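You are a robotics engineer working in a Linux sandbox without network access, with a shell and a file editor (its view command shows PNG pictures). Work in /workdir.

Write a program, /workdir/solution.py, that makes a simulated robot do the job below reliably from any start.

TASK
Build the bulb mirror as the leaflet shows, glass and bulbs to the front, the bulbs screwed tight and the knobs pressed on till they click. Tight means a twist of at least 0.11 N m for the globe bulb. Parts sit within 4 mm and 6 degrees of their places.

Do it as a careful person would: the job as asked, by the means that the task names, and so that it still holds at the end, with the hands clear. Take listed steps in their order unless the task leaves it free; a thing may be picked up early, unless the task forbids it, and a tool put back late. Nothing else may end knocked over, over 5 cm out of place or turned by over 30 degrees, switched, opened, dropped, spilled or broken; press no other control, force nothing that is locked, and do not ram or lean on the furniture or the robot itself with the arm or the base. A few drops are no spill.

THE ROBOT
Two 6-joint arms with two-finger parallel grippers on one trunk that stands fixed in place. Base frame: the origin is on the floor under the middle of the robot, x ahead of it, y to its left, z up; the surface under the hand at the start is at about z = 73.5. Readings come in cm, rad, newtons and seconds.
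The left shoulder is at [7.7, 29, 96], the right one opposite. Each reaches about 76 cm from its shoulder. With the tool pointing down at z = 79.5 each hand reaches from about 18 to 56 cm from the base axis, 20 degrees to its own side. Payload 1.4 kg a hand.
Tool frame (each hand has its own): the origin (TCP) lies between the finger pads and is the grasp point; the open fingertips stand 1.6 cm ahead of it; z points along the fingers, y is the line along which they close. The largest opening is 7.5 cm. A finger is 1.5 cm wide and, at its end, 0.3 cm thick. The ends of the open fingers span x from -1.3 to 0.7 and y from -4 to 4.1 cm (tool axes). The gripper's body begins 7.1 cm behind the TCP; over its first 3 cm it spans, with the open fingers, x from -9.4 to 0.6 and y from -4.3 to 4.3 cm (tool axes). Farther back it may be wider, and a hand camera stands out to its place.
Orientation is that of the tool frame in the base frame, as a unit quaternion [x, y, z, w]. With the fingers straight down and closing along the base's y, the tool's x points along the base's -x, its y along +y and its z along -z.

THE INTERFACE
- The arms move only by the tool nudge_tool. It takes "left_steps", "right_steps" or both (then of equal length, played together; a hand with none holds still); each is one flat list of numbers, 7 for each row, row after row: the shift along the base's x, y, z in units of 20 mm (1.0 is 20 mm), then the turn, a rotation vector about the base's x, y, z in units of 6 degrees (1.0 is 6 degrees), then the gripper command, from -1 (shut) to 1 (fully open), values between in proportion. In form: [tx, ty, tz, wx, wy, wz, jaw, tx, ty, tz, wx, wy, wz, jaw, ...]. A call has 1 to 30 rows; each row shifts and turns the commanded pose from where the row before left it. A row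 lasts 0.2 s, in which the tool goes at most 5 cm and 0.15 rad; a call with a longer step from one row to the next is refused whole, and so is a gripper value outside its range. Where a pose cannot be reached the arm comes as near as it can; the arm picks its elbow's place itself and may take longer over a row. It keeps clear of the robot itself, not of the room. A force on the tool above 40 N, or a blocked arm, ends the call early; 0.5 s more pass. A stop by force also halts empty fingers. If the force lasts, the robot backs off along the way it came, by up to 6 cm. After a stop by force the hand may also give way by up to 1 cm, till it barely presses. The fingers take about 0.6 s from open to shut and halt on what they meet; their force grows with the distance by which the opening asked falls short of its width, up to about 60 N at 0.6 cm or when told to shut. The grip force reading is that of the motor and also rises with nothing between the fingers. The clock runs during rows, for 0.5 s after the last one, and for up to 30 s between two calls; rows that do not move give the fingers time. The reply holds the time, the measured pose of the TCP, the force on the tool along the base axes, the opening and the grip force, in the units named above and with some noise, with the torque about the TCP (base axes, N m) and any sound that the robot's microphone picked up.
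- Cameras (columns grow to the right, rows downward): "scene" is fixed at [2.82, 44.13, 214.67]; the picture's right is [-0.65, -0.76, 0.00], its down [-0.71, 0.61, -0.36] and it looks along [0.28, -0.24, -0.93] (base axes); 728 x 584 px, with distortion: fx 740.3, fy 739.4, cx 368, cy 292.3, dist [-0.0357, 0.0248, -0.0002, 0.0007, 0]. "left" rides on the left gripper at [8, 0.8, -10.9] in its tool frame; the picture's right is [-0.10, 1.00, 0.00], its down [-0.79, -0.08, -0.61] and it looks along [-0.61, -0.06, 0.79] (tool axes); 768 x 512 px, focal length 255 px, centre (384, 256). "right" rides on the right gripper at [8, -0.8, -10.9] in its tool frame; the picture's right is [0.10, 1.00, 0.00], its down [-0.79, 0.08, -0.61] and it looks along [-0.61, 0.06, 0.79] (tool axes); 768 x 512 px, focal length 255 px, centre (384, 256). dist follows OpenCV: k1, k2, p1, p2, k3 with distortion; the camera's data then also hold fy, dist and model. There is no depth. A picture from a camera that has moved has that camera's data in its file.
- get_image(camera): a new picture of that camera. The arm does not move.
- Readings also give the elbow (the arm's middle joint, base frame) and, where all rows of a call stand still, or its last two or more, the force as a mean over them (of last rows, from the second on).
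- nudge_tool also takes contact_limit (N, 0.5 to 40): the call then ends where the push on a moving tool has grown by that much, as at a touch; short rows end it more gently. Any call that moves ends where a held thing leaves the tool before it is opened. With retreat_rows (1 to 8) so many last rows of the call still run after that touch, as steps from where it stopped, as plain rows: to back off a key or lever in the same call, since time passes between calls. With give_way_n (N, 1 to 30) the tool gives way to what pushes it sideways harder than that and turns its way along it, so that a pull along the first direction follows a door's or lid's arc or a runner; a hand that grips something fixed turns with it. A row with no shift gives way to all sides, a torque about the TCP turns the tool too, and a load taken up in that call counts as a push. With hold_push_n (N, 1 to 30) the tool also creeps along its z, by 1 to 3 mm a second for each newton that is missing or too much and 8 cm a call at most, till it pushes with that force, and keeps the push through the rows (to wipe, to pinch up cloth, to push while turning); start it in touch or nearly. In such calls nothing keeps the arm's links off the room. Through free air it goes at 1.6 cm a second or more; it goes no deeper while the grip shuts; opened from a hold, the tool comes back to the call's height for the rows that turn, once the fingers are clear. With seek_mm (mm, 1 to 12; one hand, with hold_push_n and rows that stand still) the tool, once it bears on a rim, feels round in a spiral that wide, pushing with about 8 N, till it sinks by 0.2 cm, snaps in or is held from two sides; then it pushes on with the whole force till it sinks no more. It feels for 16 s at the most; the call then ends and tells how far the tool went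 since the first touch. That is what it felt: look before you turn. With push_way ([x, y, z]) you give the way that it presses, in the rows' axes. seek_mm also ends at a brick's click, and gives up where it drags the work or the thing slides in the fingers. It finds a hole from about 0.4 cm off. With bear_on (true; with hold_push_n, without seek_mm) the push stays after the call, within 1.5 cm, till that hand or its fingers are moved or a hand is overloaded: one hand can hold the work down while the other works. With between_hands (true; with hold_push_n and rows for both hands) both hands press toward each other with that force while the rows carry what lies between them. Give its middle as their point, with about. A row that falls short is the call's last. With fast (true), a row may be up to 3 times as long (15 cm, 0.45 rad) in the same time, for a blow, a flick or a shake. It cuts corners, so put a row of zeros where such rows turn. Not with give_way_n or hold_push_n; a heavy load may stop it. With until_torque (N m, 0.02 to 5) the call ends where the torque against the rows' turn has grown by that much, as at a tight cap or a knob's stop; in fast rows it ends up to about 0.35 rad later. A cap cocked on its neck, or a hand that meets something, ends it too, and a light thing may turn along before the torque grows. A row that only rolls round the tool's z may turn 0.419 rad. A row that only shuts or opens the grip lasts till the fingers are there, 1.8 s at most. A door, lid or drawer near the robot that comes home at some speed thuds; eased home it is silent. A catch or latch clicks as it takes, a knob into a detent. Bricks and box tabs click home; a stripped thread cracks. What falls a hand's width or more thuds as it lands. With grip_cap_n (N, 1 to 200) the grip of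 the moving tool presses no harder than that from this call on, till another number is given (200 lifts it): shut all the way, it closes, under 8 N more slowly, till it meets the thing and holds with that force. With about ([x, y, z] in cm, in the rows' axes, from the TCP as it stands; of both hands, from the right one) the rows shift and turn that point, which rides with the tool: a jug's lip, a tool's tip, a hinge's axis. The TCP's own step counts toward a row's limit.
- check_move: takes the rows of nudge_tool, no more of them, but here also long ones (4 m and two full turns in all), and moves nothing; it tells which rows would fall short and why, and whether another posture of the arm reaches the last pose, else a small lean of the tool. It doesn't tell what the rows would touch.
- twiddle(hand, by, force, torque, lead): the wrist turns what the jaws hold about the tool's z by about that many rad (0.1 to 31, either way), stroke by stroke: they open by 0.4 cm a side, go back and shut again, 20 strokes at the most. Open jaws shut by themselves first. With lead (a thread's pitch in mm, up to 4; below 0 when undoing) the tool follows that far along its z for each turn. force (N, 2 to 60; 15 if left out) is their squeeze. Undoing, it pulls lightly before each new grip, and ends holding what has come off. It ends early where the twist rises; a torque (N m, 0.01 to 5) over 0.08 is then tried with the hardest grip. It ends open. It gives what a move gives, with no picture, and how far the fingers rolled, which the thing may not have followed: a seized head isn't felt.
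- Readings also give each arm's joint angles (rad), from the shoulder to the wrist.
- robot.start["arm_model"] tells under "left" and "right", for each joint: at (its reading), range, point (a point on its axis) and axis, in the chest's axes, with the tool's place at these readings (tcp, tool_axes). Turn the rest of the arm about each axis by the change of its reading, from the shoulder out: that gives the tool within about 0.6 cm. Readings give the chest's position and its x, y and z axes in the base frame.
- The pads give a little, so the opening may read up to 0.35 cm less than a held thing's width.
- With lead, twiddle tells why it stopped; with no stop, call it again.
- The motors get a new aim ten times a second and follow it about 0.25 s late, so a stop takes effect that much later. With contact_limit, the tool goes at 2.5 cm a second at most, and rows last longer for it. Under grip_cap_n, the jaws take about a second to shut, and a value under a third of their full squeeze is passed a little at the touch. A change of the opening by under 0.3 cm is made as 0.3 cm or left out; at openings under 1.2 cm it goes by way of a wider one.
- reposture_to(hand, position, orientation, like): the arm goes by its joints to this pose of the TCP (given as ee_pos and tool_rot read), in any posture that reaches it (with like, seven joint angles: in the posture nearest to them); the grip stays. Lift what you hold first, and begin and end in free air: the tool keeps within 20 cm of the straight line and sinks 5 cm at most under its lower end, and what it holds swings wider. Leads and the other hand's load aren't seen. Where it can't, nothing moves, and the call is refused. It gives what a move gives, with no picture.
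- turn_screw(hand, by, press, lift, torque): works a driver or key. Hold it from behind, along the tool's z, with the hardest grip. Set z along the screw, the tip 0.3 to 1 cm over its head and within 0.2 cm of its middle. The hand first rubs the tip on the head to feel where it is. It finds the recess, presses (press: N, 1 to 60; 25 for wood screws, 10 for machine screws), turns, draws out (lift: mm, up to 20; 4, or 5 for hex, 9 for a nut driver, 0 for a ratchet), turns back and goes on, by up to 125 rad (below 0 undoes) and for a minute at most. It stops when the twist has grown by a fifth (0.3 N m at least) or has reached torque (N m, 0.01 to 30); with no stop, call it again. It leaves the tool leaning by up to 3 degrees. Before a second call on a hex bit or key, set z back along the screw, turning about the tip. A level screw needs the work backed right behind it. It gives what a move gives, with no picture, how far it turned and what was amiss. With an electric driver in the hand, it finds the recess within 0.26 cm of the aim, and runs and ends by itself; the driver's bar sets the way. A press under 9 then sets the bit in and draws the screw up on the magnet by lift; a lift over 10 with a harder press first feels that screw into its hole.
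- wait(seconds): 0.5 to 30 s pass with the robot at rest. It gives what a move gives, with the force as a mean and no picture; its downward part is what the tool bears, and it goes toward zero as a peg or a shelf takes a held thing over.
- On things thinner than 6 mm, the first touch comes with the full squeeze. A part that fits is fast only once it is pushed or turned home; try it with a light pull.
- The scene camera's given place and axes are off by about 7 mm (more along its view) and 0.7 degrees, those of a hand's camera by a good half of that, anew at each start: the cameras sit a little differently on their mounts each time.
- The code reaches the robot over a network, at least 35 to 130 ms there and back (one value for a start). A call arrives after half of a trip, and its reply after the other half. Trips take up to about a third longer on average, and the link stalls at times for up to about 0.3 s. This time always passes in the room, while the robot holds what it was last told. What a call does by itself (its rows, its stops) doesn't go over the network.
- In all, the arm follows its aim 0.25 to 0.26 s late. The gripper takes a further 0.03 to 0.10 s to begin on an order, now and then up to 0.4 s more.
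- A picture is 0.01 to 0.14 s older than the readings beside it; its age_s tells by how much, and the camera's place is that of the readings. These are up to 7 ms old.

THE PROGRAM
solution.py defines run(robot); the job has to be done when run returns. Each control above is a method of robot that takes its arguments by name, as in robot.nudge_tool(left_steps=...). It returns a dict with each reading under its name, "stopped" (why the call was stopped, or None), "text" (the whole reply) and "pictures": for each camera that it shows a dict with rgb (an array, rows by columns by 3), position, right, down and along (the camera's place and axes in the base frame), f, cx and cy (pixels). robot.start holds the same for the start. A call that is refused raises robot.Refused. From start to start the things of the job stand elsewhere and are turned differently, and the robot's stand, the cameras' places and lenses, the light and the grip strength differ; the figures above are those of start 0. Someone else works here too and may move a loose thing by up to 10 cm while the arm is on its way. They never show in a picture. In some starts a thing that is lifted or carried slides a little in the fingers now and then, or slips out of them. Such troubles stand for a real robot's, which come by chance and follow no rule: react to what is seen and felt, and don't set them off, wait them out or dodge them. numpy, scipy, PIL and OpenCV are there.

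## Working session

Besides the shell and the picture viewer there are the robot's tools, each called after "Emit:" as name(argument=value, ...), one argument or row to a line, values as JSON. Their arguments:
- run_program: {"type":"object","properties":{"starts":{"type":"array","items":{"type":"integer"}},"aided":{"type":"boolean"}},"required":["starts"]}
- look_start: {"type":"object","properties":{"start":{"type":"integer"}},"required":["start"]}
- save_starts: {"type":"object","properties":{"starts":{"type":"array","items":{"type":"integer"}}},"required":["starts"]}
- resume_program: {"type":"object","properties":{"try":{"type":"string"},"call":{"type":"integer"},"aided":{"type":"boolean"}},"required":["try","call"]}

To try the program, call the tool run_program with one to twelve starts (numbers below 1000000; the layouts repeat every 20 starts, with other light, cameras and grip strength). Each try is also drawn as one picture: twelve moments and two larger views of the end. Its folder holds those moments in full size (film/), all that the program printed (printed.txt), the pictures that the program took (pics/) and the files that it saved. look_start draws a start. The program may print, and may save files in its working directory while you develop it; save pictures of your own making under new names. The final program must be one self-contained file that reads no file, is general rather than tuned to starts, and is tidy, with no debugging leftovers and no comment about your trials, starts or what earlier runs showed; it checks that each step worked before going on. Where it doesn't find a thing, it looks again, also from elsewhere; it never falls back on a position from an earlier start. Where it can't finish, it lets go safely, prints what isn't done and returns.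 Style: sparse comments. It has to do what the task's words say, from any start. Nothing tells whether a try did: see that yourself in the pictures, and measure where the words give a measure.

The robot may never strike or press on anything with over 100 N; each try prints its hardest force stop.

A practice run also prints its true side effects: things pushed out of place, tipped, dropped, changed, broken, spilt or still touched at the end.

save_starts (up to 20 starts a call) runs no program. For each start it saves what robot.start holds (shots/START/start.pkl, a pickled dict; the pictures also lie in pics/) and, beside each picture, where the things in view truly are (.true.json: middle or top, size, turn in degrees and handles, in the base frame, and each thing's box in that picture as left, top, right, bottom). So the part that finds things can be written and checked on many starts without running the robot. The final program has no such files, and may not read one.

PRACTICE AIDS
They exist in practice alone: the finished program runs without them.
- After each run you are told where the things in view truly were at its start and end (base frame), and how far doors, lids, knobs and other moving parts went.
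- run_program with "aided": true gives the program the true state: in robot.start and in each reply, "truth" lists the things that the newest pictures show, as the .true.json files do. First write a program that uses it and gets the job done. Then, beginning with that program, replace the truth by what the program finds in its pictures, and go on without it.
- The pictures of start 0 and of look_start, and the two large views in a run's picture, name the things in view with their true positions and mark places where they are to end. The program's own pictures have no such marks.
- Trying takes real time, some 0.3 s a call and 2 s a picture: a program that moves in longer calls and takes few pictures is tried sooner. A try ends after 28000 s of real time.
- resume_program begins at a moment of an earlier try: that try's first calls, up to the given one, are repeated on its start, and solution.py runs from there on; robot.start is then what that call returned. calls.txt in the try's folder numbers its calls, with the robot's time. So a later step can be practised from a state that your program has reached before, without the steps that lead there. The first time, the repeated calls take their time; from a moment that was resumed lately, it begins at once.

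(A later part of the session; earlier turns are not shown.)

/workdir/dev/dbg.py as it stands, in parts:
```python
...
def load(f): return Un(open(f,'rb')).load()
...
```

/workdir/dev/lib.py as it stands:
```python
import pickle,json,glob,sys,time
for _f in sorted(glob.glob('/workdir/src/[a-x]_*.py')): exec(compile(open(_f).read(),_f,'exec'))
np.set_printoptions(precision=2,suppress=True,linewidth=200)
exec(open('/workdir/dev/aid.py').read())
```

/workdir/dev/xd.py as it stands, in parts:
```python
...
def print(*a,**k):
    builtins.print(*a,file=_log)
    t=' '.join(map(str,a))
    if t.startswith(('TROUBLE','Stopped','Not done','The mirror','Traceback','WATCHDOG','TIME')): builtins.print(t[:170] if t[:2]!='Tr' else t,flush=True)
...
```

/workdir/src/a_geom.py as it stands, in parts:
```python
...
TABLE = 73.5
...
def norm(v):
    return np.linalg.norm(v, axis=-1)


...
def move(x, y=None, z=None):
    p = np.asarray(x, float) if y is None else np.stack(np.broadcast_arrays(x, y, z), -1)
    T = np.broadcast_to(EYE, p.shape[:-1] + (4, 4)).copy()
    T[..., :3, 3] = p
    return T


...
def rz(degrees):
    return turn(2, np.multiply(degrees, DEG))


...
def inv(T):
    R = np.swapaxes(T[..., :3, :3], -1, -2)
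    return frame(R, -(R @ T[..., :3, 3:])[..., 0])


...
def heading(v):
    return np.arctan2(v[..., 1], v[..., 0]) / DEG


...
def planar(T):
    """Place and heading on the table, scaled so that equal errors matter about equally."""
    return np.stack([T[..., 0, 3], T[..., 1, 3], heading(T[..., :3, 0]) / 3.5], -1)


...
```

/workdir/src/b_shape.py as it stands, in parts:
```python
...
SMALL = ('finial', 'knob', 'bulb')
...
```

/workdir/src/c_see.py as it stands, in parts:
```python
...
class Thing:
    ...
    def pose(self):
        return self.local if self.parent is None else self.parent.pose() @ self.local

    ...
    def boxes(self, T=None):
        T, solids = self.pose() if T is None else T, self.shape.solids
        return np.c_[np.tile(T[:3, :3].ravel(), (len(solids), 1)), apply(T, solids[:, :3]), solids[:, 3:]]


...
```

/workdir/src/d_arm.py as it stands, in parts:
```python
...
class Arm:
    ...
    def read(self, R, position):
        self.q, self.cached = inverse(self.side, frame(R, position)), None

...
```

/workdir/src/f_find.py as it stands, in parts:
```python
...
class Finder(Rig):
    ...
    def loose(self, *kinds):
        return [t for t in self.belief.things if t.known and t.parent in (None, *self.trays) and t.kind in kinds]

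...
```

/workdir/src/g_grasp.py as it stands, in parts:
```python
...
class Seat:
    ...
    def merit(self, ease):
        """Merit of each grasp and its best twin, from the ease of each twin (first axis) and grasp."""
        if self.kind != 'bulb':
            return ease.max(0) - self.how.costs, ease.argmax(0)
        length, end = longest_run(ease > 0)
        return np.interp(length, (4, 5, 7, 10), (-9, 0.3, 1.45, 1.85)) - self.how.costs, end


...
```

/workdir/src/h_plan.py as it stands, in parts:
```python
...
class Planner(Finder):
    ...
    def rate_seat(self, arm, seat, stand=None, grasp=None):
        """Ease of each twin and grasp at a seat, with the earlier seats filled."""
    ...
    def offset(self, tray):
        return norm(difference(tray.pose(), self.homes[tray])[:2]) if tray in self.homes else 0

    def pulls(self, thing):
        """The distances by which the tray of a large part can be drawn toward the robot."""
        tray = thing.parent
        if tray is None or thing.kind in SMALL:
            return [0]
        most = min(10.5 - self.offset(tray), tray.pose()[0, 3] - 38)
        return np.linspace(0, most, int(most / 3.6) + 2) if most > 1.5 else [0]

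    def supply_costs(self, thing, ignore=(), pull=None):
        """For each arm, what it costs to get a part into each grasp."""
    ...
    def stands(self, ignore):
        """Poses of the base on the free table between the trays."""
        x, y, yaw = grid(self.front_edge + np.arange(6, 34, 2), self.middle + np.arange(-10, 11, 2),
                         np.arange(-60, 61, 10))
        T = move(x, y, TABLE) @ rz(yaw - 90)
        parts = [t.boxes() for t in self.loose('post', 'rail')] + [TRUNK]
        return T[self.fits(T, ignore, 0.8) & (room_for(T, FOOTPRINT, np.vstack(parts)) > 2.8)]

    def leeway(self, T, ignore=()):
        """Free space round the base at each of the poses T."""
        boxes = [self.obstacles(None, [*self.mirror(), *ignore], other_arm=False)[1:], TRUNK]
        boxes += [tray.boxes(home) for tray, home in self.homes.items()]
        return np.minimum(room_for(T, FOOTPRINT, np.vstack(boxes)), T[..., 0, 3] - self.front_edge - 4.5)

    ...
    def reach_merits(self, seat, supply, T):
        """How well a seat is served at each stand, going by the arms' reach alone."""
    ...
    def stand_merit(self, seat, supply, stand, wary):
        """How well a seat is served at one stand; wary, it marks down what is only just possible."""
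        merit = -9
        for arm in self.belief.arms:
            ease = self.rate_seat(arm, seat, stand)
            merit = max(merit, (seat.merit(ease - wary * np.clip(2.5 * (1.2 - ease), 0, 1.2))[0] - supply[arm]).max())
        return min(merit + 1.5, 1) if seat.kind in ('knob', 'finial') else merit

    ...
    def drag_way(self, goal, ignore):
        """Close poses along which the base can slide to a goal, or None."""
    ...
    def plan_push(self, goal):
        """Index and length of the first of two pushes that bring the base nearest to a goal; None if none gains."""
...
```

```bash
cd /workdir; sed -n 20,147p runs/029_start88/log.txt | cut -c1-170 | grep -v -E "^(match|look|  )" | head -70; echo; sed -n 100,168p runs/029_start94/log.txt | cut -c1-170
```

```text
checkpoint surveyed 29 t 55.8
STAND [39.04 -0.53] -40.00000000000001 3
drag left 17 17
reach base [-3.3  0.9  1.3]
reach base [-1.9  0.6  1.3]
haul [-10.79  -1.4   -0.01  -0.    -0.    -0.64] [ 7.1  1.3 -2. ] [-0.29  0.37  0.85] 2.14
haul [-10.39  -0.8    0.     0.     0.    -0.58] [ 3.6  2.5 -4.6] [-0.33 -0.1   1.16] 2.35
haul [-7.46 -0.29  0.    0.    0.   -0.35] [10.2  3.6 -1.6] [-0.52  0.09  1.27] 2.58
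haul [-3.37 -0.56  0.    0.    0.   -0.17] [6.4 4.7 1.1] [-0.56 -0.12  1.17] 2.73
haul [-0.69 -0.58  0.    0.    0.    0.  ] [9.6 4.2 2.6] [-0.44  0.13  0.89] 2.65
STAND [41.29 -2.98] -27.369178927130065 2
SEAT 0 post left
drag left 7 7
reach frame tray [-1.  -0.2  0.2]
reach frame tray [-0.9 -1.5  0.7]
haul [-3.51 -0.39  0.12  0.   -0.01  0.  ] [2.9 0.7 4.3] [ 0.06  0.37 -0.15] 0.38
haul [-2.55 -0.39  0.    0.    0.   -0.  ] [ 2.9  0.1 -1.4] [-0.09  0.26 -0.04] 0.38
reach post [ 1.7  0.5 -0.6]
reach post [-4.   0.1  0.4]
reach post [ 2.   1.2 -0.8]
grasp post 66 [ 0.21 -0.07  0.07] [-0.72  0.43  0.7 ]
checkpoint fetched 69 t 138.2
TROUBLE deliberate drop of post 70 [41.76 23.93 80.56]
TROUBLE 72 Lost('the post has slipped from the fingers') send < grip < follow < go < travel < line_up < fit < fill < <lambda>
SEAT 0 post left
drag left 10 10
reach frame tray [-1.7  0.   2.4]
reach frame tray [-1.3 -0.9  1.4]
reach frame tray [-0.6 -1.1 -0.1]
haul [-4.94 -0.65  0.06  0.   -0.   -0.  ] [ 2.6  0.3 -0.1] [-0.11  0.23  0.01] 0.38
haul [-2.86 -0.25  0.    0.    0.    0.  ] [ 2.2 -0.6  0.4] [-0.14  0.01  0.08] 0.38
reach post [ 1.  -2.2 -0.2]
reach post [ 3.2 -1.2  0.9]
grasp post 95 [ 0.04 -0.07 -0.05] [0.2  0.21 0.44]
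checkpoint fetched 98 t 184.1
seen 103 d [ 0.11 -0.01  3.32] [ 0.2 -0.1  0.1] sd [0.5 0.2 0.3] F [-0.96 -1.85 -0.11] gap 3.57
near 107 d [ 0.04 -0.13  2.27] [-0.2  0.1  0.2] sd [0.5 0.3 0.3] F [-1.05 -1.22 -0.31] gap 3.57
near 108 d [0.04 0.02 2.43] [-0.  -0.1  0.2] sd [0.5 0.3 0.4] F [ 0.13  0.2  -3.  ] gap 3.57
checkpoint lined up 108 t 204.8
press 109 d [-0.09 -0.04  2.08] [ 0.2 -0.2  0.3] sd [0.6 0.4 0.5] F [0.31 0.27 0.2 ] gap 3.57 1.2
press 110 d [-0.02  0.08  1.67] [ 0.  -0.1  0.3] sd [0.6 0.4 0.5] F [-0.33 -1.52 -0.61] gap 3.57 0.4
press 111 d [-0.08  0.05  1.31] [ 0.  -0.1  0.3] sd [0.7 0.5 0.6] F [-0.56 -1.08 -0.11] gap 3.57 0.9
press 112 d [-0.05  0.04  1.23] [ 0.1 -0.2  0.3] sd [0.7 0.5 0.6] F [ 0.43  0.91 -0.79] gap 3.57 0.2
press 113 d [-0.06  0.05  0.74] [ 0.2 -0.3  0.4] sd [0.8 0.5 0.7] F [-0.27 -0.14  1.  ] gap 3.57 2.0
press 114 d [0.08 0.02 0.39] [ 0.1 -0.2  0.3] sd [0.8 0.5 0.7] F [-2.   -0.48 -0.2 ] gap 3.57 0.8
press 115 d [ 0.09 -0.03  0.09] [ 0.1 -0.2  0.2] sd [0.8 0.5 0.7] F [ 0.47  1.26 -0.29] gap 3.57 0.7
press 116 d [ 0.05  0.04 -0.04] [ 0.4 -0.2  0.3] sd [0.9 0.6 0.7] F [-0.53 -3.56  3.48] gap 3.57 4.5
press 117 d [ 0.07  0.07 -0.06] [ 0.6 -0.1  0.2] sd [0.9 0.6 0.7] F [-1.89 -5.29  5.57] gap 3.57 6.6
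wriggled 119 d [ 0.13 -0.03 -0.04] [ 0.   0.3 -0.6] sd [1.2 0.8 1. ] F [ 1.25  0.66 -2.7 ] gap 3.57
pressed 121 d [-0.01  0.01  0.05] [ 0.2  0.6 -0.3] sd [1.2 0.4 0.4] F [ 0.05 -0.07 -2.7 ] gap 3.57
left 125 d [ 0.04 -0.01  0.02] [0.3 0.3 0.4] sd [0.3 0.4 0.3] F [ 1.12  2.18 -1.29] gap 4.58 0.0
checkpoint done 125 t 228.4
SEAT 1 post right
reach post [ 0.4 -0.2 -1.3]
reach post [-0.6 -0.9  0.5]
reach post [ 3.6 -1.  -2. ]
grasp post 132 [0.01 0.17 0.08] [-0.6   0.04  0.06]
reach post [-0.8 -0.1 -0.8]
reach post [-1.4 -1.1 -0.6]
grasp post 143 [ 0.05 -0.08  0.05] [ 0.05  0.05 -0.01]
checkpoint fetched 148 t 265.4
seen 154 d [-0.11 -0.03  2.99] [0.5 0.1 0.2] sd [0.8 0.3 0.7] F [-0.3  -0.95  0.59] gap 3.57
near 158 d [-0.15  0.1   2.51] [ 0.5  0.4 -0.3] sd [1.  0.4 1.4] F [-2.01 -0.26 -0.01] gap 3.57
near 159 d [-0.15  0.04  2.44] [ 0.6  0.2 -0. ] sd [1.  0.7 1.6] F [ 1.06  0.56 -0.4 ] gap 3.57
near 160 d [-0.14  0.06  2.49] [0.6 0.2 0.1] sd [1.  0.7 1.6] F [-3.12 -0.5  -0.61] gap 3.57
near 161 d [0.39 0.03 2.51] [ 0.5 -1.1  0.4] sd [0.9 0.7 0.6] F [ 2.67  0.94 -0.29] gap 3.57
checkpoint lined up 161 t 290.8
press 162 d [0.08 0.12 2.22] [ 0.7 -0.2 -0.4] sd [0.9 0.8 0.7] F [-1.59 -1.74  3.09] gap 3.57 3.4
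press 163 d [-0.12  0.03  2.01] [ 0.8  0.3 -0.1] sd [1.1 0.7 1.7] F [-2.02 -0.04  1.4 ] gap 3.57 1.7
press 164 d [-0.04  0.02  1.53] [0.  0.1 0. ] sd [1.  0.7 0.8] F [3.34 0.73 0.21] gap 3.57 0.5

  look 126 l ba0.52/1/3 bu0.58/1/1 bu0.65/0/0 bu0.55/1/0 bu0.61/1/0 bu0.54/0/0 po0.41/1/1 kn0.81/1/0 po0.76/1/2 bu0.67/0/0 pa0.62/0/0
left 126 d [-0.02 -0.02 -0.05] [ 0.3 -0.1 -0.1] sd [0.3 0.4 0.3] F [-0.12  2.19 -1.5 ] gap 4.56 0.0
checkpoint done 126 t 232.9
SEAT 2 pane right
  look 129 r bu0.58/1/2 bu0.70/2/0 bu0.60/2/0 bu0.48/2/0 bu0.91/1/1 bu0.70/1/0 bu0.68/1/1 kn0.73/1/0 kn0.48/1/0 po0.80/1/0 ba0.85/2/0 po0.57/1/0 pa0.68/1/7
reach pane [ 3.  -1.3  0.6]
  look 131 r bu0.58/2/1 bu0.73/1/0 bu0.69/1/0 bu0.90/0/0 po0.77/0/0 bu0.61/1/0 kn0.55/1/0 ba0.85/1/0 bu0.80/0/0 bu0.65/1/0 po0.50/0/0 pa0.67/1/1
reach pane [ 3.3 -0.8  0.7]
reach pane [ 0.2  0.4 -0.3]
grasp pane 133 [ 0.   -0.01 -0.02] [ 0.02 -0.06 -0.04]
  look 136 r bu0.57/1/1 bu0.75/1/0 bu0.64/1/0 bu0.91/1/1 bu0.60/1/0 bu0.75/1/0 bu0.68/1/0 po0.79/1/0 kn0.88/0/0 ba0.86/1/0 kn0.67/1/0 pa0.63/1/7
checkpoint fetched 136 t 253.6
  look 138 r ba0.92/1/2 po0.53/1/0 bu0.56/2/1 fr0.80/1/1 fi0.43/1/0 fi0.52/1/0 pa0.76/1/4
  look 141 l po0.65/1/3 bu0.33/1/1 pa0.74/0/5
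seen 141 d [ 0.21 -0.16 17.2 ] [-0.3  0.   0.2] sd [0.4 0.7 0.5] F [-1.57 -0.2  -0.6 ] gap 0.35
  look 144 l ba0.82/1/1 po0.59/2/2 po0.54/2/0 bu0.56/1/1 pa0.66/2/1
seen 144 d [ 0.21 -0.26 17.26] [-0.4 -0.   0.1] sd [0.4 0.5 0.4] F [-0.75  0.72 -0.5 ] gap 0.35
  look 146 r ba0.92/1/1 po0.63/1/0 bu0.57/2/1 fr0.78/1/0 fi0.54/1/0 pa0.75/0/1
  look 147 l ba0.80/1/0 po0.54/2/0 po0.54/1/0 bu0.59/0/0 pa0.66/1/1
near 148 d [ 0.11  0.15 16.38] [ 0.1 -0.2  0. ] sd [0.5 0.6 0.5] F [-2.29 -0.96  0.6 ] gap 0.35
near 149 d [-0.02 -0.07 16.3 ] [0.3 0.4 0.3] sd [0.6 0.7 0.5] F [-2.5   0.61  0.2 ] gap 0.35
near 150 d [ 0.05 -0.02 16.42] [0.1 0.  0.2] sd [0.7 0.7 0.7] F [ 1.25 -0.19 -2.5 ] gap 0.35
checkpoint lined up 150 t 286.3
press 151 d [-0.06 -0.15 16.03] [-0.2 -0.1  0.2] sd [0.7 0.7 0.6] F [-1.52 -0.34 -0.4 ] gap 0.35 0.6
press 152 d [-0.56 -0.06 15.91] [-0.3  1.   0. ] sd [0.8 0.8 0.7] F [-0.92 -2.    2.5 ] gap 0.35 3.5
press 153 d [-0.63 -0.05 15.83] [-0.3  1.1  0.1] sd [0.9 0.8 0.7] F [-0.4  -0.13  4.6 ] gap 0.35 5.6
wriggled 155 d [-0.44  0.14 15.83] [ 0.   0.4 -0.7] sd [1.2 1.1 1.1] F [-1.24  0.64  0.4 ] gap 0.35
press 156 d [-0.44  0.2  15.71] [ 0.3  0.8 -0.1] sd [1.2 1.1 1. ] F [-1.61 -0.07  1.4 ] gap 0.35 2.4
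press 157 d [-0.45  0.15 15.64] [ 0.3  0.9 -0. ] sd [1.2 1.1 1. ] F [0.77 0.39 5.1 ] gap 0.35 6.1
wriggled 159 d [-0.06  0.03 15.5 ] [ 0.  -0.  -0.1] sd [1.3 1.2 1.1] F [0.   0.22 1.  ] gap 0.35
press 160 d [-0.05 -0.05 15.37] [ 0.   0.4 -0.1] sd [1.2 1.2 1.1] F [-0.63 -0.13  5.1 ] gap 0.35 6.1
wriggled 162 d [-0.14  0.61 15.22] [ 1.1  0.2 -0.2] sd [1.3 1.2 1.1] F [ 0.98 -0.06  2.  ] gap 0.35
press 163 d [-0.06  0.32 15.11] [ 0.5  0.2 -0.3] sd [1.3 1.2 1.1] F [0.5  0.31 2.3 ] gap 0.35 3.3
press 164 d [-0.13  0.19 14.87] [ 0.3  0.3 -0.2] sd [1.3 1.2 1.1] F [1.48 0.47 6.5 ] gap 0.35 7.5
wriggled 166 d [ 0.    0.05 14.98] [ 0.1 -0.3  0.5] sd [1.3 1.2 1.1] F [ 1.66  0.83 -3.4 ] gap 0.35
press 167 d [ 1.43  0.14 12.56] [ 0.2 -1.8 -0.3] sd [1.3 1.1 1. ] F [4.53 0.71 8.  ] gap 0.35 9.0
wriggled 169 d [-1.01  0.54 12.86] [ 1.1  2.2 -0.2] sd [1.3 1.2 1.2] F [-0.23 -0.89  3.3 ] gap 0.35
  look 171 l bu0.57/1/0 ba0.83/1/1 po0.62/1/1 po0.51/2/0 pa0.24/3/4
pressed 171 d [-0.93  0.53 12.85] [ 1.1  2.2 -0.2] sd [4.6 2.2 4.7] F [-0.23 -0.22  3.4 ] gap 0.35
  look 173 r bu0.63/1/2 ba0.92/1/1 po0.61/0/0 fr0.78/1/1 fi0.56/0/0 fi0.61/1/0 pa0.18/1/11
  look 175 r ba0.92/2/1 po0.64/0/0 bu0.61/1/1 fr0.79/1/0 fi0.52/1/0 fi0.66/1/0 pa0.26/1/12
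  look 178 l ba0.74/1/1 po0.65/5/2 fr0.80/1/1 po0.68/1/1 bu0.61/1/0 kn0.83/0/0 bu0.76/1/0 bu0.54/1/0 bu0.73/1/0 kn0.83/0/0 bu0.83/1/0 bu0.41/0/0 pa0.22/3/23
seen 178 d [-0.13 -0.12 17.23] [-0.3  0.3  0.5] sd [8.2 3.6 8. ] F [-1.12  0.68 -0.4 ] gap 0.35
  look 180 l ba0.83/2/1 fi0.68/0/1 fr0.80/1/0 po0.65/1/1 fi0.69/1/1 po0.58/1/0 bu0.64/2/0 bu0.54/1/0 bu0.57/1/0 pa0.42/5/13
seen 180 d [-0.18 -0.14 17.23] [-0.3  0.3  0.4] sd [8.2 3.6 8. ] F [-0.45  0.23 -0.6 ] gap 0.35
  look 182 r ba0.92/2/1 po0.52/0/0 bu0.60/1/1 fr0.82/0/0 pa0.25/0/12
  look 183 l ba0.82/1/0 po0.65/0/0 po0.27/1/0 bu0.53/1/0 fr0.79/1/0 fi0.68/0/0 bu0.76/1/0 fi0.69/1/0 bu0.60/0/0 pa0.52/5/12
near 183 d [-4.68 -0.17 18.58] [-0.6 20.3 -0. ] sd [1.  1.1 0.9] F [-1.03 -0.93  1.3 ] gap 0.35
near 183 d [-4.68 -0.17 18.58] [-0.6 20.3 -0. ] sd [1.  1.1 0.9] F [-1.03 -0.93  1.3 ] gap 0.35
near 183 d [-4.68 -0.17 18.58] [-0.6 20.3 -0. ] sd [1.  1.1 0.9] F [-1.03 -0.93  1.3 ] gap 0.35
near 183 d [-4.68 -0.17 18.58] [-0.6 20.3 -0. ] sd [1.  1.1 0.9] F [-1.03 -0.93  1.3 ] gap 0.35
checkpoint lined up 183 t 350.0
press 183 d [-4.68 -0.17 18.58] [-0.6 20.3 -0. ] sd [1.  1.1 0.9] F [-1.03 -0.93  1.3 ] gap 0.35 0.0
  look 185 l bu0.56/1/0 fr0.79/0/0 ba0.84/0/1 fi0.69/0/0 bu0.79/1/0 fi0.69/0/0 bu0.53/0/0 po0.65/1/1 po0.46/4/0 pa0.75/1/6
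pressed 185 d [-4.73 -0.07 18.64] [-0.7 21.4 -0.6] sd [1.1 1.1 0.8] F [-0.89  0.01  2.7 ] gap 0.35
  look 187 r bu0.61/1/1 ba0.94/1/1 fr0.82/0/0 po0.53/1/0 pa0.71/1/9
TROUBLE 187 NoPlan('the pane cannot be fitted as it is held') orient < fit < fill < <lambda>
  look 189 r bu0.65/2/2 bu0.83/1/0 bu0.71/1/0 bu0.93/1/0 bu0.66/1/0 bu0.67/0/0 bu0.71/0/0 kn0.94/0/0 kn0.68/1/0 po0.90/1/0 ba0.90/0/0 pa0.77/0/1
SEAT 2 pane right
  look 198 r bu0.59/2/2 bu0.74/1/0 bu0.61/1/0 bu0.89/1/0 bu0.63/0/0 bu0.74/0/0 bu0.69/0/0 kn0.85/0/0 kn0.74/1/0 po0.76/0/0 ba0.81/1/0 po0.31/1/0 pa0.44/2/14
TROUBLE 198 Lost('the pane is not where it was') close_in < seize < pick < fetch < fill < <lambda>
  look 201 r bu0.63/1/2 bu0.81/3/1 bu0.90/1/0 bu0.72/2/0 bu0.94/0/0 ba0.85/2/1 pa0.63/2/8
  look 203 r bu0.64/1/2 pa0.68/2/4
TROUBLE 203 NoPlan('there is no place for the mirror from which a pane can be fitted') choose_stand < relocate < fill < <lambda>
TROUBLE 204 NoPlan('there is no place for the mirror from which a pane can be fitted') choose_stand < relocate < fill < <lambda>
TROUBLE 204 NoPlan('there is no place for the mirror from which a pane can be fitted') choose_stand < relocate < fill < <lambda>
TROUBLE 204 NoPlan('there is no place for the mirror from which a pane can be fitted') choose_stand < relocate < fill < <lambda>
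TROUBLE 204 NoPlan('there is no place for the mirror from which a pane can be fitted') choose_stand < relocate < fill < <lambda>
Not done: a pane is not fitted; a rail is not fitted; a finial is not fitted; a finial is not fitted; a knob is not fitted; a knob is not fitted; a bulb is not fitted; a 
```

```bash
cd /workdir; cat > dev/q.py <<'EOF'
exec(open('/workdir/dev/lib.py').read()); exec(open('/workdir/dev/dbg.py').read()); exec(open('/workdir/dev/common.py').read())
import time
rig,n=load('/workdir/runs/029_start88/c0178.pkl')
print('base',rig.base.pose()[:3,3],heading(rig.base.pose()[:3,1]))
for t in rig.trays: print(t.kind,t.pose()[:3,3],heading(t.pose()[:3,1]),rig.offset(t))
print('edge',rig.front_edge,rig.middle)
seat=rig.seats[2]; pane=rig.loose('pane')[0]
print(pane.pose()[:3,3],pane.parent, rig.pulls(pane))
sup=rig.supply_costs(pane)
for a in sup: print(a.name,np.sort(sup[a])[:8])
for a in rig.belief.arms:
    e=rig.rate_seat(a,seat); print(a.name,e.max(),(seat.merit(e)[0]-sup[a]).max())
T=rig.stands(rig.loose(*SMALL)); print(len(T))
m=np.concatenate([rig.reach_merits(seat,sup,p) for p in np.array_split(T,8)])
print((m>-2).sum())
here=rig.base.pose()
d=norm(planar(inv(here)@T))
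for k in np.argsort(d):
    if m[k]>-2 and d[k]<12:
        t=time.time(); sm=rig.stand_merit(seat,sup,T[k],True); s0=rig.stand_merit(seat,sup,T[k],False)
        way=rig.drag_way(T[k],rig.loose(*SMALL)) if s0>-2 else None
        print(T[k][:2,3].round(1),round(heading(T[k][:3,1])),round(d[k],1),round(m[k],2),round(sm,2),round(s0,2),way is not None, way is not None and rig.plan_push(T[k]),round(time.time()-t,1))
EOF
timeout 560 python3 dev/q.py 2>&1 | head -70
```

```text
base [41.78 -3.5  73.46] -27.36253089202502
bulb tray [ 49.72 -30.6   73.43] -0.5145991616983963 0
frame tray [40.62 30.86 73.53] 7.523593621226095 8.35146753523215
edge 33.0430993382658 1.4669507129219426
[ 61.23 -30.7   73.94] <__main__.Thing object at 0x7f0a77e2a360> [ 0.   3.5  7.  10.5]
left [2.98 2.98 3.   3.   3.01 3.01 3.01 3.01]
right [0.64 0.65 0.66 0.66 0.66 0.66 0.66 0.66]
left -9.0 -12.381833333333333
right 1.7999999999999998 -9.7625
342
8
[41.  -2.5] -50 6.6 -0.54 -0.58 -0.4 False False 0.0
[39.  -2.5] -50 7.1 -0.32 -0.17 -0.17 False False 0.0
[39.  -0.5] -50 7.6 -0.47 -0.32 -0.32 False False 0.0
[41.  -2.5] -60 9.4 -0.48 -0.34 -0.33 False False 0.0
[41.  -4.5] -60 9.4 -0.32 -0.17 -0.17 False False 0.1
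[39.  -2.5] -60 9.8 -0.28 -0.14 -0.14 False False 0.0
[39.  -4.5] -60 9.8 -0.13 -0.01 -0.01 False False 0.1
[39.  -0.5] -60 10.2 -0.45 -0.3 -0.3 False False 0.0
```

```bash
cd /workdir; cat src/i_hands.py
```

```text
# ---------------------------------------------------------------- looking, picking and moving things

class Lost(Failed):
    """A thing is not where it was believed to be."""

    def __init__(self, thing, dropped=False):
        super().__init__(f'the {thing.kind} ' + ('has slipped from the fingers' if dropped else 'is not where it was'))
        self.thing, self.dropped = thing, dropped


GRIP = {'post': 55, 'rail': 55, 'pane': 55, 'bulb': 20, 'knob': 55, 'finial': 25}
RATTLE = {'bulb': (spread((0.05, 0.05, 0.1), (8, 8, 0)), PIVOT), 'pane': (spread((0.25, 0.05, 0.03), (1.8, 0, 0.3)), EYE)}


def rattled(thing, share=1.0):
    """How a part may have shifted in its holder."""
    sigma, pivot = RATTLE[thing.kind]
    return thing, share * sigma, thing.local @ pivot


def centred(local, thing):
    """A part's pose in the hand once the pads have squared it up."""
    axes = local[:3, :3]
    k = abs(axes[1]).argmax()
    if thing.kind not in SMALL:
        twist = np.cross(axes[:, k] * np.sign(axes[1, k]), Y)
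    else:
        twist = np.zeros(3) if thing.kind == 'bulb' else np.cross(axes[:, 2], unit(axes[:, 2] * (1, 0, 1)))
    local = exp6(np.r_[0, 0, 0, twist]) @ local
    return move(-Y * apply(local, centre_of(thing))[1]) @ local


class Hands(Planner):
    """Skills of the two hands."""

    def note(self, *words):
        pass

    def send(self, arm, path, **options):
        through = super().send(arm, path, **options)
        for hand in self.belief.arms:
            thing = self.held(hand)
            if thing and hand.gap < max(HANDLING[thing.kind].widths.min() - 0.7, 0.08):
                self.belief.put(thing, None, thing.pose(), spread(0.1, 1))
                raise Lost(thing, dropped=True)
        return through

    def sighted(self, view, thing, shifts=()):
        """Whether a thing shows in a picture, if need be after allowing for shifts (what, how much, about where)."""
        found = view.matches.get(thing)
        for shift in shifts:
            if found is None or found.good:
                break
            before = self.belief.P.copy()
            self.belief.loosen(*shift)
            found = self.belief.match(view, thing)
            if found and found.good and found.score > 0.5:
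                self.belief.update(*found.measurement)
                view.matches.update(self.belief.observe(view))
            else:
                self.belief.P = before
            found = view.matches.get(thing)
        return bool(found and found.good)

    def mirror_seen(self, share=0.0):
        """Whether the newest picture shows more than a share of the mirror, perhaps a little off its place."""
        shifts = [(self.base, spread((k, k, 0.02), (0.1, 0.1, 4 * k))) for k in (0.3, 1.1)]
        matches = self.view.matches
        parts = [t for t in self.mirror() if t in matches and t.kind in ('base', 'post', 'rail')]

        def agreed():
            return sum(matches[t].size * (matches[t].good - share) for t in parts) > 0

        return agreed() or any(not matches[t].good and self.sighted(self.view, t, shifts) and agreed() for t in parts)

    def spot(self, arm, thing):
        """Looks at a thing that lies on the table or is held."""
        view = self.look(arm)
        if thing is self.base:
            return self.mirror_seen(0.5)
        if isinstance(thing.parent, Arm):
            shifts = [(thing, spread((k, 0.02, k), (1, 8 * k, 1)), EYE) for k in (0.25, 0.7)]
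        else:
            movers = [t for t in (thing.parent, thing) if t and not self.sighted(view, t)]
            shifts = [(t, spread((k, k, 0.03), (0.2, 0.2, 4 * k))) for k in (0.4, 1.2) for t in movers]
            if thing.kind in RATTLE and thing.parent:
                shifts = [rattled(thing, 1.5)] + shifts
        return self.sighted(view, thing, shifts)

    def sweep_boxes(self, arm, sweep):
        load = self.held(arm)
        return np.vstack([arm.boxes(q, 1) for q in sweep] + [load.boxes(arm.pose(q) @ load.local) for q in sweep if load])

    def watch(self, arm, points, sweep=(), near=(13, 28), rate=None):
        """Brings the arm's camera to bear on points, clear of the other arm's coming poses (joint readings)."""
        boxes = np.vstack([self.obstacles(arm)] + ([self.sweep_boxes(self.other(arm), sweep)] if len(sweep) else []))
        q, seen, eye = vantages(self, arm, points, boxes, self.obstacles(arm, sight=True), near)
        if not len(q) or seen.max() == 0:
            return False
        sight = eye - points.mean(0)
        score = 3 * seen / seen.max() - norm(sight) / 12 - abs(q - arm.q).max(1) / 4 + (rate(unit(sight)) if rate else 0)
        for k in np.argsort(-score)[:3]:
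            try:
                self.go(arm, q[k])
                return True
            except Blocked:
                continue
        return False

    def park(self, arm):
        """Takes an arm out to its side; where the other one has it hemmed in, that one goes first."""
        aside = {hand: tool((27, 42 * hand.side, 104), 20 * hand.side, 15) for hand in self.belief.arms}
        try:
            self.go(arm, aside[arm])
        except Blocked:
            for hand in (self.other(arm), arm):
                self.go(hand, aside[hand])

    def make_way(self, arm, sweep):
        """Takes an idle arm out of the space that the other one is about to use."""
        if self.clearance(arm, arm.q, self.sweep_boxes(self.other(arm), sweep))[0] < 2.5 and not self.held(arm):
            self.park(arm)

    def travel(self, arm, T):
        """Moves a hand through free space, with the idle one out of its way."""
        if not joint_room(arm.solve(T)) > 1.5:
            raise Blocked(f'a place lies out of the {arm.name} arm\'s reach')
        self.make_way(self.other(arm), subdivide(arm.q, arm.solve(T), 15 * DEG)[1:])
        try:
            self.go(arm, T)
        except Blocked:
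            if self.held(self.other(arm)):
                raise
            self.park(self.other(arm))
            self.go(arm, T)

    def close_in(self, arm, thing, grasp, opening):
        """Brings the open fingers round a thing, looking on the way."""
        def room():
            q = arm.solve(thing.pose() @ grasp @ move(0, 0, [0, -2]))
            return self.clearance(arm, q, self.obstacles(arm, self.group(thing), other_arm=False)).min()

        self.grip(arm, opening)
        planned = min(room(), 0)
        self.travel(arm, thing.pose() @ grasp @ move(0, 0, -4))
        rest = arm.force
        for back in (4, 2.4):
            expected = thing.pose() @ grasp
            if not self.spot(arm, thing) and back == 4:
                raise Lost(thing)
            change = norm(difference(thing.pose() @ grasp, expected) * (1, 1, 1, 6, 6, 6))
            if change > 0.6 and room() < planned - 0.15:
                raise Failed(f'the {thing.kind} has been moved')
            if change > 0.6:
                (self.travel if change > 1.5 and back == 4 else self.step)(arm, thing.pose() @ grasp @ move(0, 0, -back))
            self.reach_in(arm, thing, thing.pose() @ grasp @ move(0, 0, -2.4 * (back == 4)), rest)
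        if norm(difference(thing.pose() @ grasp, arm.pose())[:3]) > 0.15:
            self.reach_in(arm, thing, thing.pose() @ grasp, rest)

    def reach_in(self, arm, thing, T, rest):
        """A step toward a thing, taken back where the fingers come down on something."""
        self.step(arm, T)
        self.note('reach', thing.kind, arm.force - rest)
        if self.reply['stopped'] or norm(arm.force - rest) > 10:
            arm.anchor()
            self.line(arm, arm.pose() @ move(0, 0, -3.5))
            for near in self.loose(*HANDLING):
                if norm(apply(near.pose(), centre_of(near)) - T[:3, 3]) < 12:
                    self.belief.loosen(near, spread((0.4, 0.4, 0.03), (0.2, 0.2, 3)))
            raise Lost(thing)

    def clasp(self, arm, thing, width):
        """Shuts the fingers on a part."""
        if not max(width - 0.5, 0.08) < self.grip(arm, 0, grip_cap_n=GRIP[thing.kind]) < width + 0.35:
            self.let_go(arm, max(width, arm.gap))
            raise Lost(thing)
        local = centred(inv(arm.pose()) @ thing.pose(), thing)
        self.belief.put(thing, arm, local, spread((0.12, 0.04, 0.12), (0.6, 2, 0.6)), EYE)

    def seize(self, arm, thing, index):
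        how = HANDLING[thing.kind]
        grasp, width, spare = how.grasps[index], how.widths[index], SPARE[thing.kind]
        boxes = self.obstacles(arm, [thing], other_arm=False)
        cramped = self.clearance(arm, arm.solve(thing.pose() @ grasp), boxes, width + spare)[0] < 0
        self.close_in(arm, thing, grasp, width + (0.9 if cramped else spare))
        self.note('grasp', arm, thing, thing.pose() @ grasp)
        self.clasp(arm, thing, width)

    def pick(self, arm, thing, index):
        for alike in self.loose(thing.kind) * (thing.kind in RATTLE):
            self.belief.loosen(*rattled(alike))
        self.belief.respin(thing, HANDLING[thing.kind].twins[rate_picks(self, arm, thing)[:, index].argmax()])
        holder = inv(self.bulb_tray.pose()) @ thing.pose()
        self.seize(arm, thing, index)
        thing.origin = self.bulb_tray.pose() @ holder if thing.kind in RATTLE else thing.pose()
        arm.anchor()
        self.line(arm, move(Z * LIFT) @ arm.pose(), 0.8)
        self.spot(arm, thing)

    def let_go(self, arm, width, back=3.5):
        self.grip(arm, width + 0.9)
        arm.anchor()
        self.line(arm, arm.pose() @ move(0, 0, -back), 1.0)
        self.step_clear(arm, 0.7)

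    def step_clear(self, arm, berth):
        """Draws an empty hand up or back until nothing is near it or between its fingers."""
        up, back = np.array([(0, 0), (0, 1.5), (1.5, 0), (0, 3), (3, 0), (2, 2), (0, 5), (5, 0), (4, 4), (8, 2)]).T
        ends = move(up[:, None] * Z) @ arm.pose() @ move(0, 0, -back)
        q, boxes = arm.solve(ends), self.obstacles(arm)
        free = np.minimum(self.clearance(arm, q, boxes, 0), self.clearance(arm, q, boxes))
        passing = self.clearance(arm, (q + arm.q) / 2, boxes)
        best = np.where(passing >= min(passing[0], 1) - 0.1, np.minimum(free, berth), -9).argmax()
        if free[best] > free[0] + 0.2:
            arm.anchor()
            self.line(arm, ends[best])

    def hand_over(self, arm, thing, merit):
        """The other hand fetches a part and passes it to this one; gives this hand's grasp."""
        how, giver = HANDLING[thing.kind], self.other(arm)
        i, j, meeting = self.plan_handover(thing, arm, merit, rate_picks(self, giver, thing).max(0) - how.costs)
        self.pick(giver, thing, i)
        self.travel(giver, meeting @ inv(thing.local))
        self.spot(giver, thing)
        self.seize(arm, thing, j)
        self.let_go(giver, how.widths[i], 4)
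        self.spot(arm, thing)
        return j

    def put_down(self, arm, thing, pose):
        """Lowers a part until it stands, and lets go."""
        self.travel(arm, move(Z * 2.5) @ pose @ inv(thing.local))
        self.spot(arm, thing)
        self.step(arm, move(Z * 0.9) @ pose @ inv(thing.local))
        arm.brace()
        rest = arm.force[2]
        for height in np.arange(0.5, -0.9, -0.3):
            self.step(arm, move(Z * height) @ pose @ inv(thing.local))
            if arm.force[2] - rest > 2.5:
                break
        self.relax(arm)
        self.belief.put(thing, None, move(*thing.pose()[:2, 3], pose[2, 3]) @ frame(pose[:3, :3], np.zeros(3)),
                        spread((0.4, 0.4, 0.05), (0.3, 0.3, 2)))
        self.let_go(arm, arm.gap + 0.2)

    def relay(self, arm, thing, merit=None, avoid=()):
        carries = rate_picks(self, arm, thing).max(0) - HANDLING[thing.kind].costs
        index, pose = self.plan_relay(thing, arm, carries, merit, avoid)
        self.pick(arm, thing, index)
        self.put_down(arm, thing, pose)

    def fetch(self, arm, thing, merit):
        """Gets a part into a grasp of merit; gives that grasp's index."""
        for _ in range(3):
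            ease = rate_picks(self, arm, thing).max(0)
            score = merit + np.where(ease > 0, ease / 2, -20)
            if score.max() > (max(merit.max() - 0.5, -2) if thing.kind in SMALL else -2):
                break
            if thing.kind not in SMALL:
                return self.hand_over(arm, thing, merit)
            try:
                self.relay(arm, thing, merit)
            except NoPlan:
                break
        if score.max() < -2:
            raise NoPlan(f'the {thing.kind} cannot be gripped as it has to be')
        self.pick(arm, thing, score.argmax())
        return score.argmax()

    def look_over(self, arm, thing, near=(16, 28)):
        """Takes a good look at a thing from somewhere else."""
        probes = thing.shape.probes
        points = apply(thing.pose(), probes[:: len(probes) // 20 + 1, :3])
        self.watch(arm, np.vstack([points + Z * (0.3 + probes[0, 3]), around(move(points.mean(0)), 2.5, [1.5])]),
                   near=near, rate=lambda u: u[:, 2] + 0.3 * self.belief.rng.normal(size=len(u)))
        return self.spot(arm, thing)

    def haul(self, arm, thing, way):
        """Slides what the hand grips along the table, making up for the arm's give; tells whether the grip held."""
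        arm.brace()
        hold, rest, width = inv(thing.pose()) @ arm.pose(), arm.force[2], arm.gap
        for poses in np.array_split(way, len(way) // 5 + 1) + [way[-1:]] * 4:
            left = difference(way[-1], thing.pose())
            if norm(left[:2]) < 0.35 and abs(left[5]) < 1.5 * DEG or norm(arm.force) > 24:
                break
            lift = move(Z * np.clip((arm.force[2] - rest + 1) / 25, -0.15, 0.3))
            arm.anchor()
            moved = self.trace(arm, lift @ poses @ inv(level(thing.pose())) @ arm.pose(), 1.2)
            self.note('haul', left, arm.force, arm.torque, arm.gap)
            if arm.gap < width / 2:
                return False
            thing.local = level(arm.pose() @ inv(hold))
            if not moved:
                break
        self.relax(arm)
        thing.local = level(arm.pose() @ inv(hold))
        return True

    def unsettle(self, arm, thing, shift, degrees):
        """Takes the base or a tray to be only about where the hand has slid it."""
        self.belief.put(thing, None, thing.local, spread((0, 0, 0.05), 0.2))
        self.belief.loosen(thing, spread((shift, shift, 0), (0, 0, degrees)), move(arm.pose()[:3, 3]))

    def drag(self, thing, way):
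        """Slides the bare base or a tray along the table, as far along the way as one grip allows."""
        handles, width = (wall_handles(), WALL) if thing is self.base else (rim_handles(), RIM)
        arm, handle, count = self.choose_handle(thing, way, *handles, width + 1.2)
        if count < min(4, len(way)):
            raise NoPlan(f'no hand can move the {thing.kind}')
        self.note('drag', arm.name, count, len(way))
        self.make_way(self.other(arm), arm.solve(way[:count:4] @ handle))
        self.close_in(arm, thing, handle, width + 1.3)
        if not max(width - 0.55, 0.05) < self.grip(arm, 0, grip_cap_n=55) < width + 0.45:
            self.let_go(arm, width + 0.3)
            raise Lost(thing)
        doubt = 1 if self.haul(arm, thing, way[1:count]) else 3
        self.unsettle(arm, thing, 0.5 * doubt, 4 * doubt)
        self.let_go(arm, width + 0.3, 4)
        if not self.spot(arm, thing) and not self.look_over(arm, thing, (22, 32)):
            raise Lost(thing)

    def shove(self, k, length):
        """Pushes the base, with what stands on it, low down with the shut fingertips."""
        arm, handle, count = self.rate_push(level(self.base.pose()), k, length)
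        self.note('shove', arm.name, PUSH_PLACES[k][:2, 3], k % 3, count)
        self.make_way(self.other(arm), arm.solve(self.base.pose() @ PUSH_ARCS[k, :count + 1:3] @ handle))
        self.close_in(arm, self.base, handle, 0)
        way = level(self.base.pose()) @ PUSH_ARCS[k, :count + 1]
        poses, tip = way @ PUSH_PLACES[k] @ move(0.2, 0, 0) @ inv(PUSH_PLACES[k] @ STANDOFF) @ handle, (-0.3, 0, 1.6)
        arm.brace()
        rest, force = arm.force[2], 6.5 * (way[0] @ PUSH_PLACES[k])[:3, 0]
        made = -1
        for _ in range(count // 3 + 4):
            part = poses[made + 1:made + 5]
            ramp = np.minimum(np.arange(len(part)) / 2 + 0.5, 1)[:, None]
            arm.anchor()
            moved = self.trace(arm, part, 1.0, ramp * arm.flex(force, tip), contact_limit=18)
            force = Z * 0.8 * (arm.force[2] - rest)
            made = norm((apply(poses, tip) - apply(arm.pose(), tip))[:, :2]).argmin()
            self.note('push', made, apply(arm.pose(), tip)[2] - TABLE, arm.force)
            if not moved or made == count or norm(arm.force) > 21:
                break
        self.base.local = way[made]
        self.note('guess', planar(self.base.local) * (1, 1, 3.5))
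        self.unsettle(arm, self.base, 0.4 + 0.02 * made, 1.5 + 0.25 * made)
        self.relax(arm)
        aside = move(-(self.base.local @ PUSH_PLACES[k])[:3, 0]) @ arm.pose()
        self.trace(arm, np.concatenate([between(arm.pose(), aside), between(aside, aside @ move(0, 0, -3.5))]))
        self.look(arm)
        if not self.look_over(arm, self.base, (22, 32)):
            raise Lost(self.base)
        self.note('truly', planar(self.base.local) * (1, 1, 3.5))

    def miss(self, thing, goal):
        """How far a held part's leading points lie beside their way home, and how far above home."""
        keys = HANDLING[thing.kind].keys
        offsets = apply(inv(goal) @ thing.pose(), keys) - keys
        return norm(offsets[:, :2]).max(), offsets[:, 2].mean()

    def carry_to(self, arm, thing, T, **options):
        tip = apply(thing.local, HANDLING[thing.kind].keys.mean(0))
        return self.step(arm, T @ inv(thing.local), tip, 0.25 if thing.kind in ('pane', 'rail') else 0.6, **options)

    def press(self, arm, thing, goal):
        """Feeds a part home, wriggling it where it catches."""
        stroke, axis = HANDLING[thing.kind].stroke, goal[:3, 2]
        rest, wriggles, self.sounds = arm.force, 0, []
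        arm.brace()
        for _ in range(40):
            height = self.miss(thing, goal)[1]
            stride = 0.35 if height > stroke - 0.9 else np.clip(height - 0.5, 0.3, 2.5)
            moved = self.carry_to(arm, thing, goal @ move(0, 0, height - stride))
            left, push = self.miss(thing, goal)[1], min(arm.force @ axis + 1, (arm.force - rest) @ axis)
            self.note('press', arm, thing, goal, push)
            if self.heard('snap', 'click') or not moved or left < -1.0:
                return
            if push > 4.5 or push > 1.2 and height - left < 0.3 * stride:
                if thing.kind == 'knob' and left < 0.6:
                    return self.bear_down(arm, thing, axis, rest, 31)
                self.wriggle(arm, thing, goal)
                self.note('wriggled', arm, thing, goal)
                wriggles += 1
                if left < 0.3 or wriggles > 4:
                    return

    def wriggle(self, arm, thing, goal):
        """Bears straight on a part, where it stands highest, and stirs its leading points one after the other."""
        keys = apply(thing.local, HANDLING[thing.kind].keys)
        middle, heights = keys.mean(0), apply(inv(goal) @ arm.pose(), keys)[:, 2]
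        bearing = arm.flex(-5 * goal[:3, 2], middle + (keys[heights.argmax()] - middle) * min(np.ptp(heights), 0.6))
        stirs = [arm.flex((goal @ rz(60 * k))[:3, 0] * min(0.5 + 0.4 * k, 3, 30 / norm(keys[0])),
                          0.3 * middle + 0.7 * keys[k // 7 % len(keys)]) for k in range(14)]
        arm.anchor()
        upright = arm.solve(goal @ move(0, 0, self.miss(thing, goal)[1]) @ inv(thing.local))
        self.send(arm, upright + arm.strain() + bearing + np.vstack([np.zeros((2, 6)), stirs, np.zeros((2, 6))]))
        arm.anchor()
        self.follow(arm, subdivide(arm.q, arm.q + 0.8 * arm.strain())[1:], 1.0)
        arm.brace()

    def bear_down(self, arm, thing, axis, rest, limit):
        """Builds up a straight push on a part until it clicks."""
        start = thing.pose()[:3, 3]
        for _ in range(12):
            force = arm.force - rest
            change = 0.7 * (force - axis * (force @ axis)) - axis * 6
            arm.anchor()
            moved = self.follow(arm, subdivide(arm.q, arm.q + arm.flex(change, thing.local[:3, 3]))[1:], 0.7, rest=2)
            self.note('bear', (thing.pose()[:3, 3] - start).round(2), arm.force - rest)
            if self.heard('snap', 'click') or not moved or (arm.force - rest) @ axis > limit:
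                break
```

```bash
cd /workdir; cat > dev/q.py <<'EOF'
exec(open('/workdir/dev/lib.py').read()); exec(open('/workdir/dev/dbg.py').read()); exec(open('/workdir/dev/common.py').read())
import time
rig,n=load('/workdir/runs/029_start88/c0029.pkl')
print('base',rig.base.pose()[:3,3],heading(rig.base.pose()[:3,1]),rig.leeway(rig.base.pose()))
print(rig.bulb_tray.boxes()[:,9:].round(1))
rig,n=load('/workdir/runs/029_start88/c0178.pkl')
here=rig.base.pose(); small=rig.loose(*SMALL)
print('leeway',rig.leeway(here),rig.leeway(here,small))
goal=move(39,-2.5,TABLE)@rz(-50-90)
for s in np.linspace(0,1,8):
    T=move((1-s)*here[:3,3]+s*goal[:3,3])@rz(-117.36+s*(-140+117.36))
    print(round(s,2),rig.leeway(T,small), T[0,3]-rig.front_edge-4.5)
for g in ((39,-2.5,-50),(41,-2.5,-50),(39,-0.5,-50),(41,-2.5,-60),(39,-2.5,-60)):
    t=time.time(); print(g,rig.plan_push(move(g[0],g[1],TABLE)@rz(g[2]-90)),time.time()-t)
EOF
timeout 560 python3 dev/q.py 2>&1 | head -70; sed -n 25,38p runs/029_start88/log.txt | cut -c1-200; ls runs/029_start88/film
```

```text
base [49.79  0.9  73.52] -3.407558596458715 2.645253033064108
[[ 49.7 -29.8  73.2  13.   16.    0.7   0. ]
 [ 49.7 -17.1  74.2   0.3  16.    0.8   0. ]
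 [ 34.  -29.8  74.4  13.    0.3   0.8   0. ]
 [ 49.7 -42.5  74.3   0.3  16.    0.8   0. ]
 [ 65.4 -29.8  74.1  13.    0.3   0.8   0. ]
 [ 48.  -29.8  74.4   9.9   6.2   0.9   0. ]
 [ 61.2 -29.8  74.6  11.2   1.7   1.3   0. ]]
leeway -1.4805305338545245 -1.4805305338545245
0.0 -1.4300845600910959 4.23251467960074
0.14 -1.317117697661811 3.835998391334094
0.29 -1.0178947544545447 3.4394821030674407
0.43 -0.6739843962677531 3.0429658148007874
0.57 -0.2860393487716535 2.6464495265341483
0.71 0.14514738386426695 2.249933238267502
0.86 0.815584444267542 1.8534169500008488
1.0 1.4569006617342026 1.4569006617342026
(39, -2.5, -50) (np.int64(42), np.int64(10)) 0.3161473274230957
(41, -2.5, -50) (np.int64(65), np.int64(13)) 0.43372058868408203
(39, -0.5, -50) (np.int64(2), np.int64(12)) 0.41057276725769043
(41, -2.5, -60) (np.int64(43), np.int64(9)) 0.47354745864868164
(39, -2.5, -60) (np.int64(42), np.int64(11)) 0.2319648265838623
STAND [39.04 -0.53] -40.00000000000001 3
drag left 17 17
  look 33 l po0.77/1/2 po0.79/1/1 fr0.71/0/1 ba0.75/1/1 ra0.84/1/1 bu0.43/1/1 pa0.71/1/1
reach base [-3.3  0.9  1.3]
  look 35 l po0.79/2/1 ba0.70/1/1 fr0.69/0/1 po0.74/1/0 ra0.84/0/0 bu0.39/0/0 pa0.67/1/1
reach base [-1.9  0.6  1.3]
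haul [-10.79  -1.4   -0.01  -0.    -0.    -0.64] [ 7.1  1.3 -2. ] [-0.29  0.37  0.85] 2.14
haul [-10.39  -0.8    0.     0.     0.    -0.58] [ 3.6  2.5 -4.6] [-0.33 -0.1   1.16] 2.35
haul [-7.46 -0.29  0.    0.    0.   -0.35] [10.2  3.6 -1.6] [-0.52  0.09  1.27] 2.58
haul [-3.37 -0.56  0.    0.    0.   -0.17] [6.4 4.7 1.1] [-0.56 -0.12  1.17] 2.73
haul [-0.69 -0.58  0.    0.    0.    0.  ] [9.6 4.2 2.6] [-0.44  0.13  0.89] 2.65
   !44  left hand out of reach, approached as far as the arm can: row 1 (row 1: the arm can't take that pose from this posture; short by 0.0 cm and 0.087 rad)
  look 46 l po0.75/1/3 fr0.73/1/1 bu0.21/1/1 bu0.24/1/1 bu0.24/2/1 bu0.34/2/1 bu0.39/1/1 kn0.59/3/1 bu0.83/1/1 kn0.38/3/1 bu0.77/1/0 ba0.82/3/17
STAND [41.29 -2.98] -27.369178927130065 2
00_0s.png
01_21s.png
02_47s.png
03_77s.png
04_96s.png
05_117s.png
06_147s.png
07_176s.png
08_213s.png
09_250s.png
10_316s.png
11_372s.png
```

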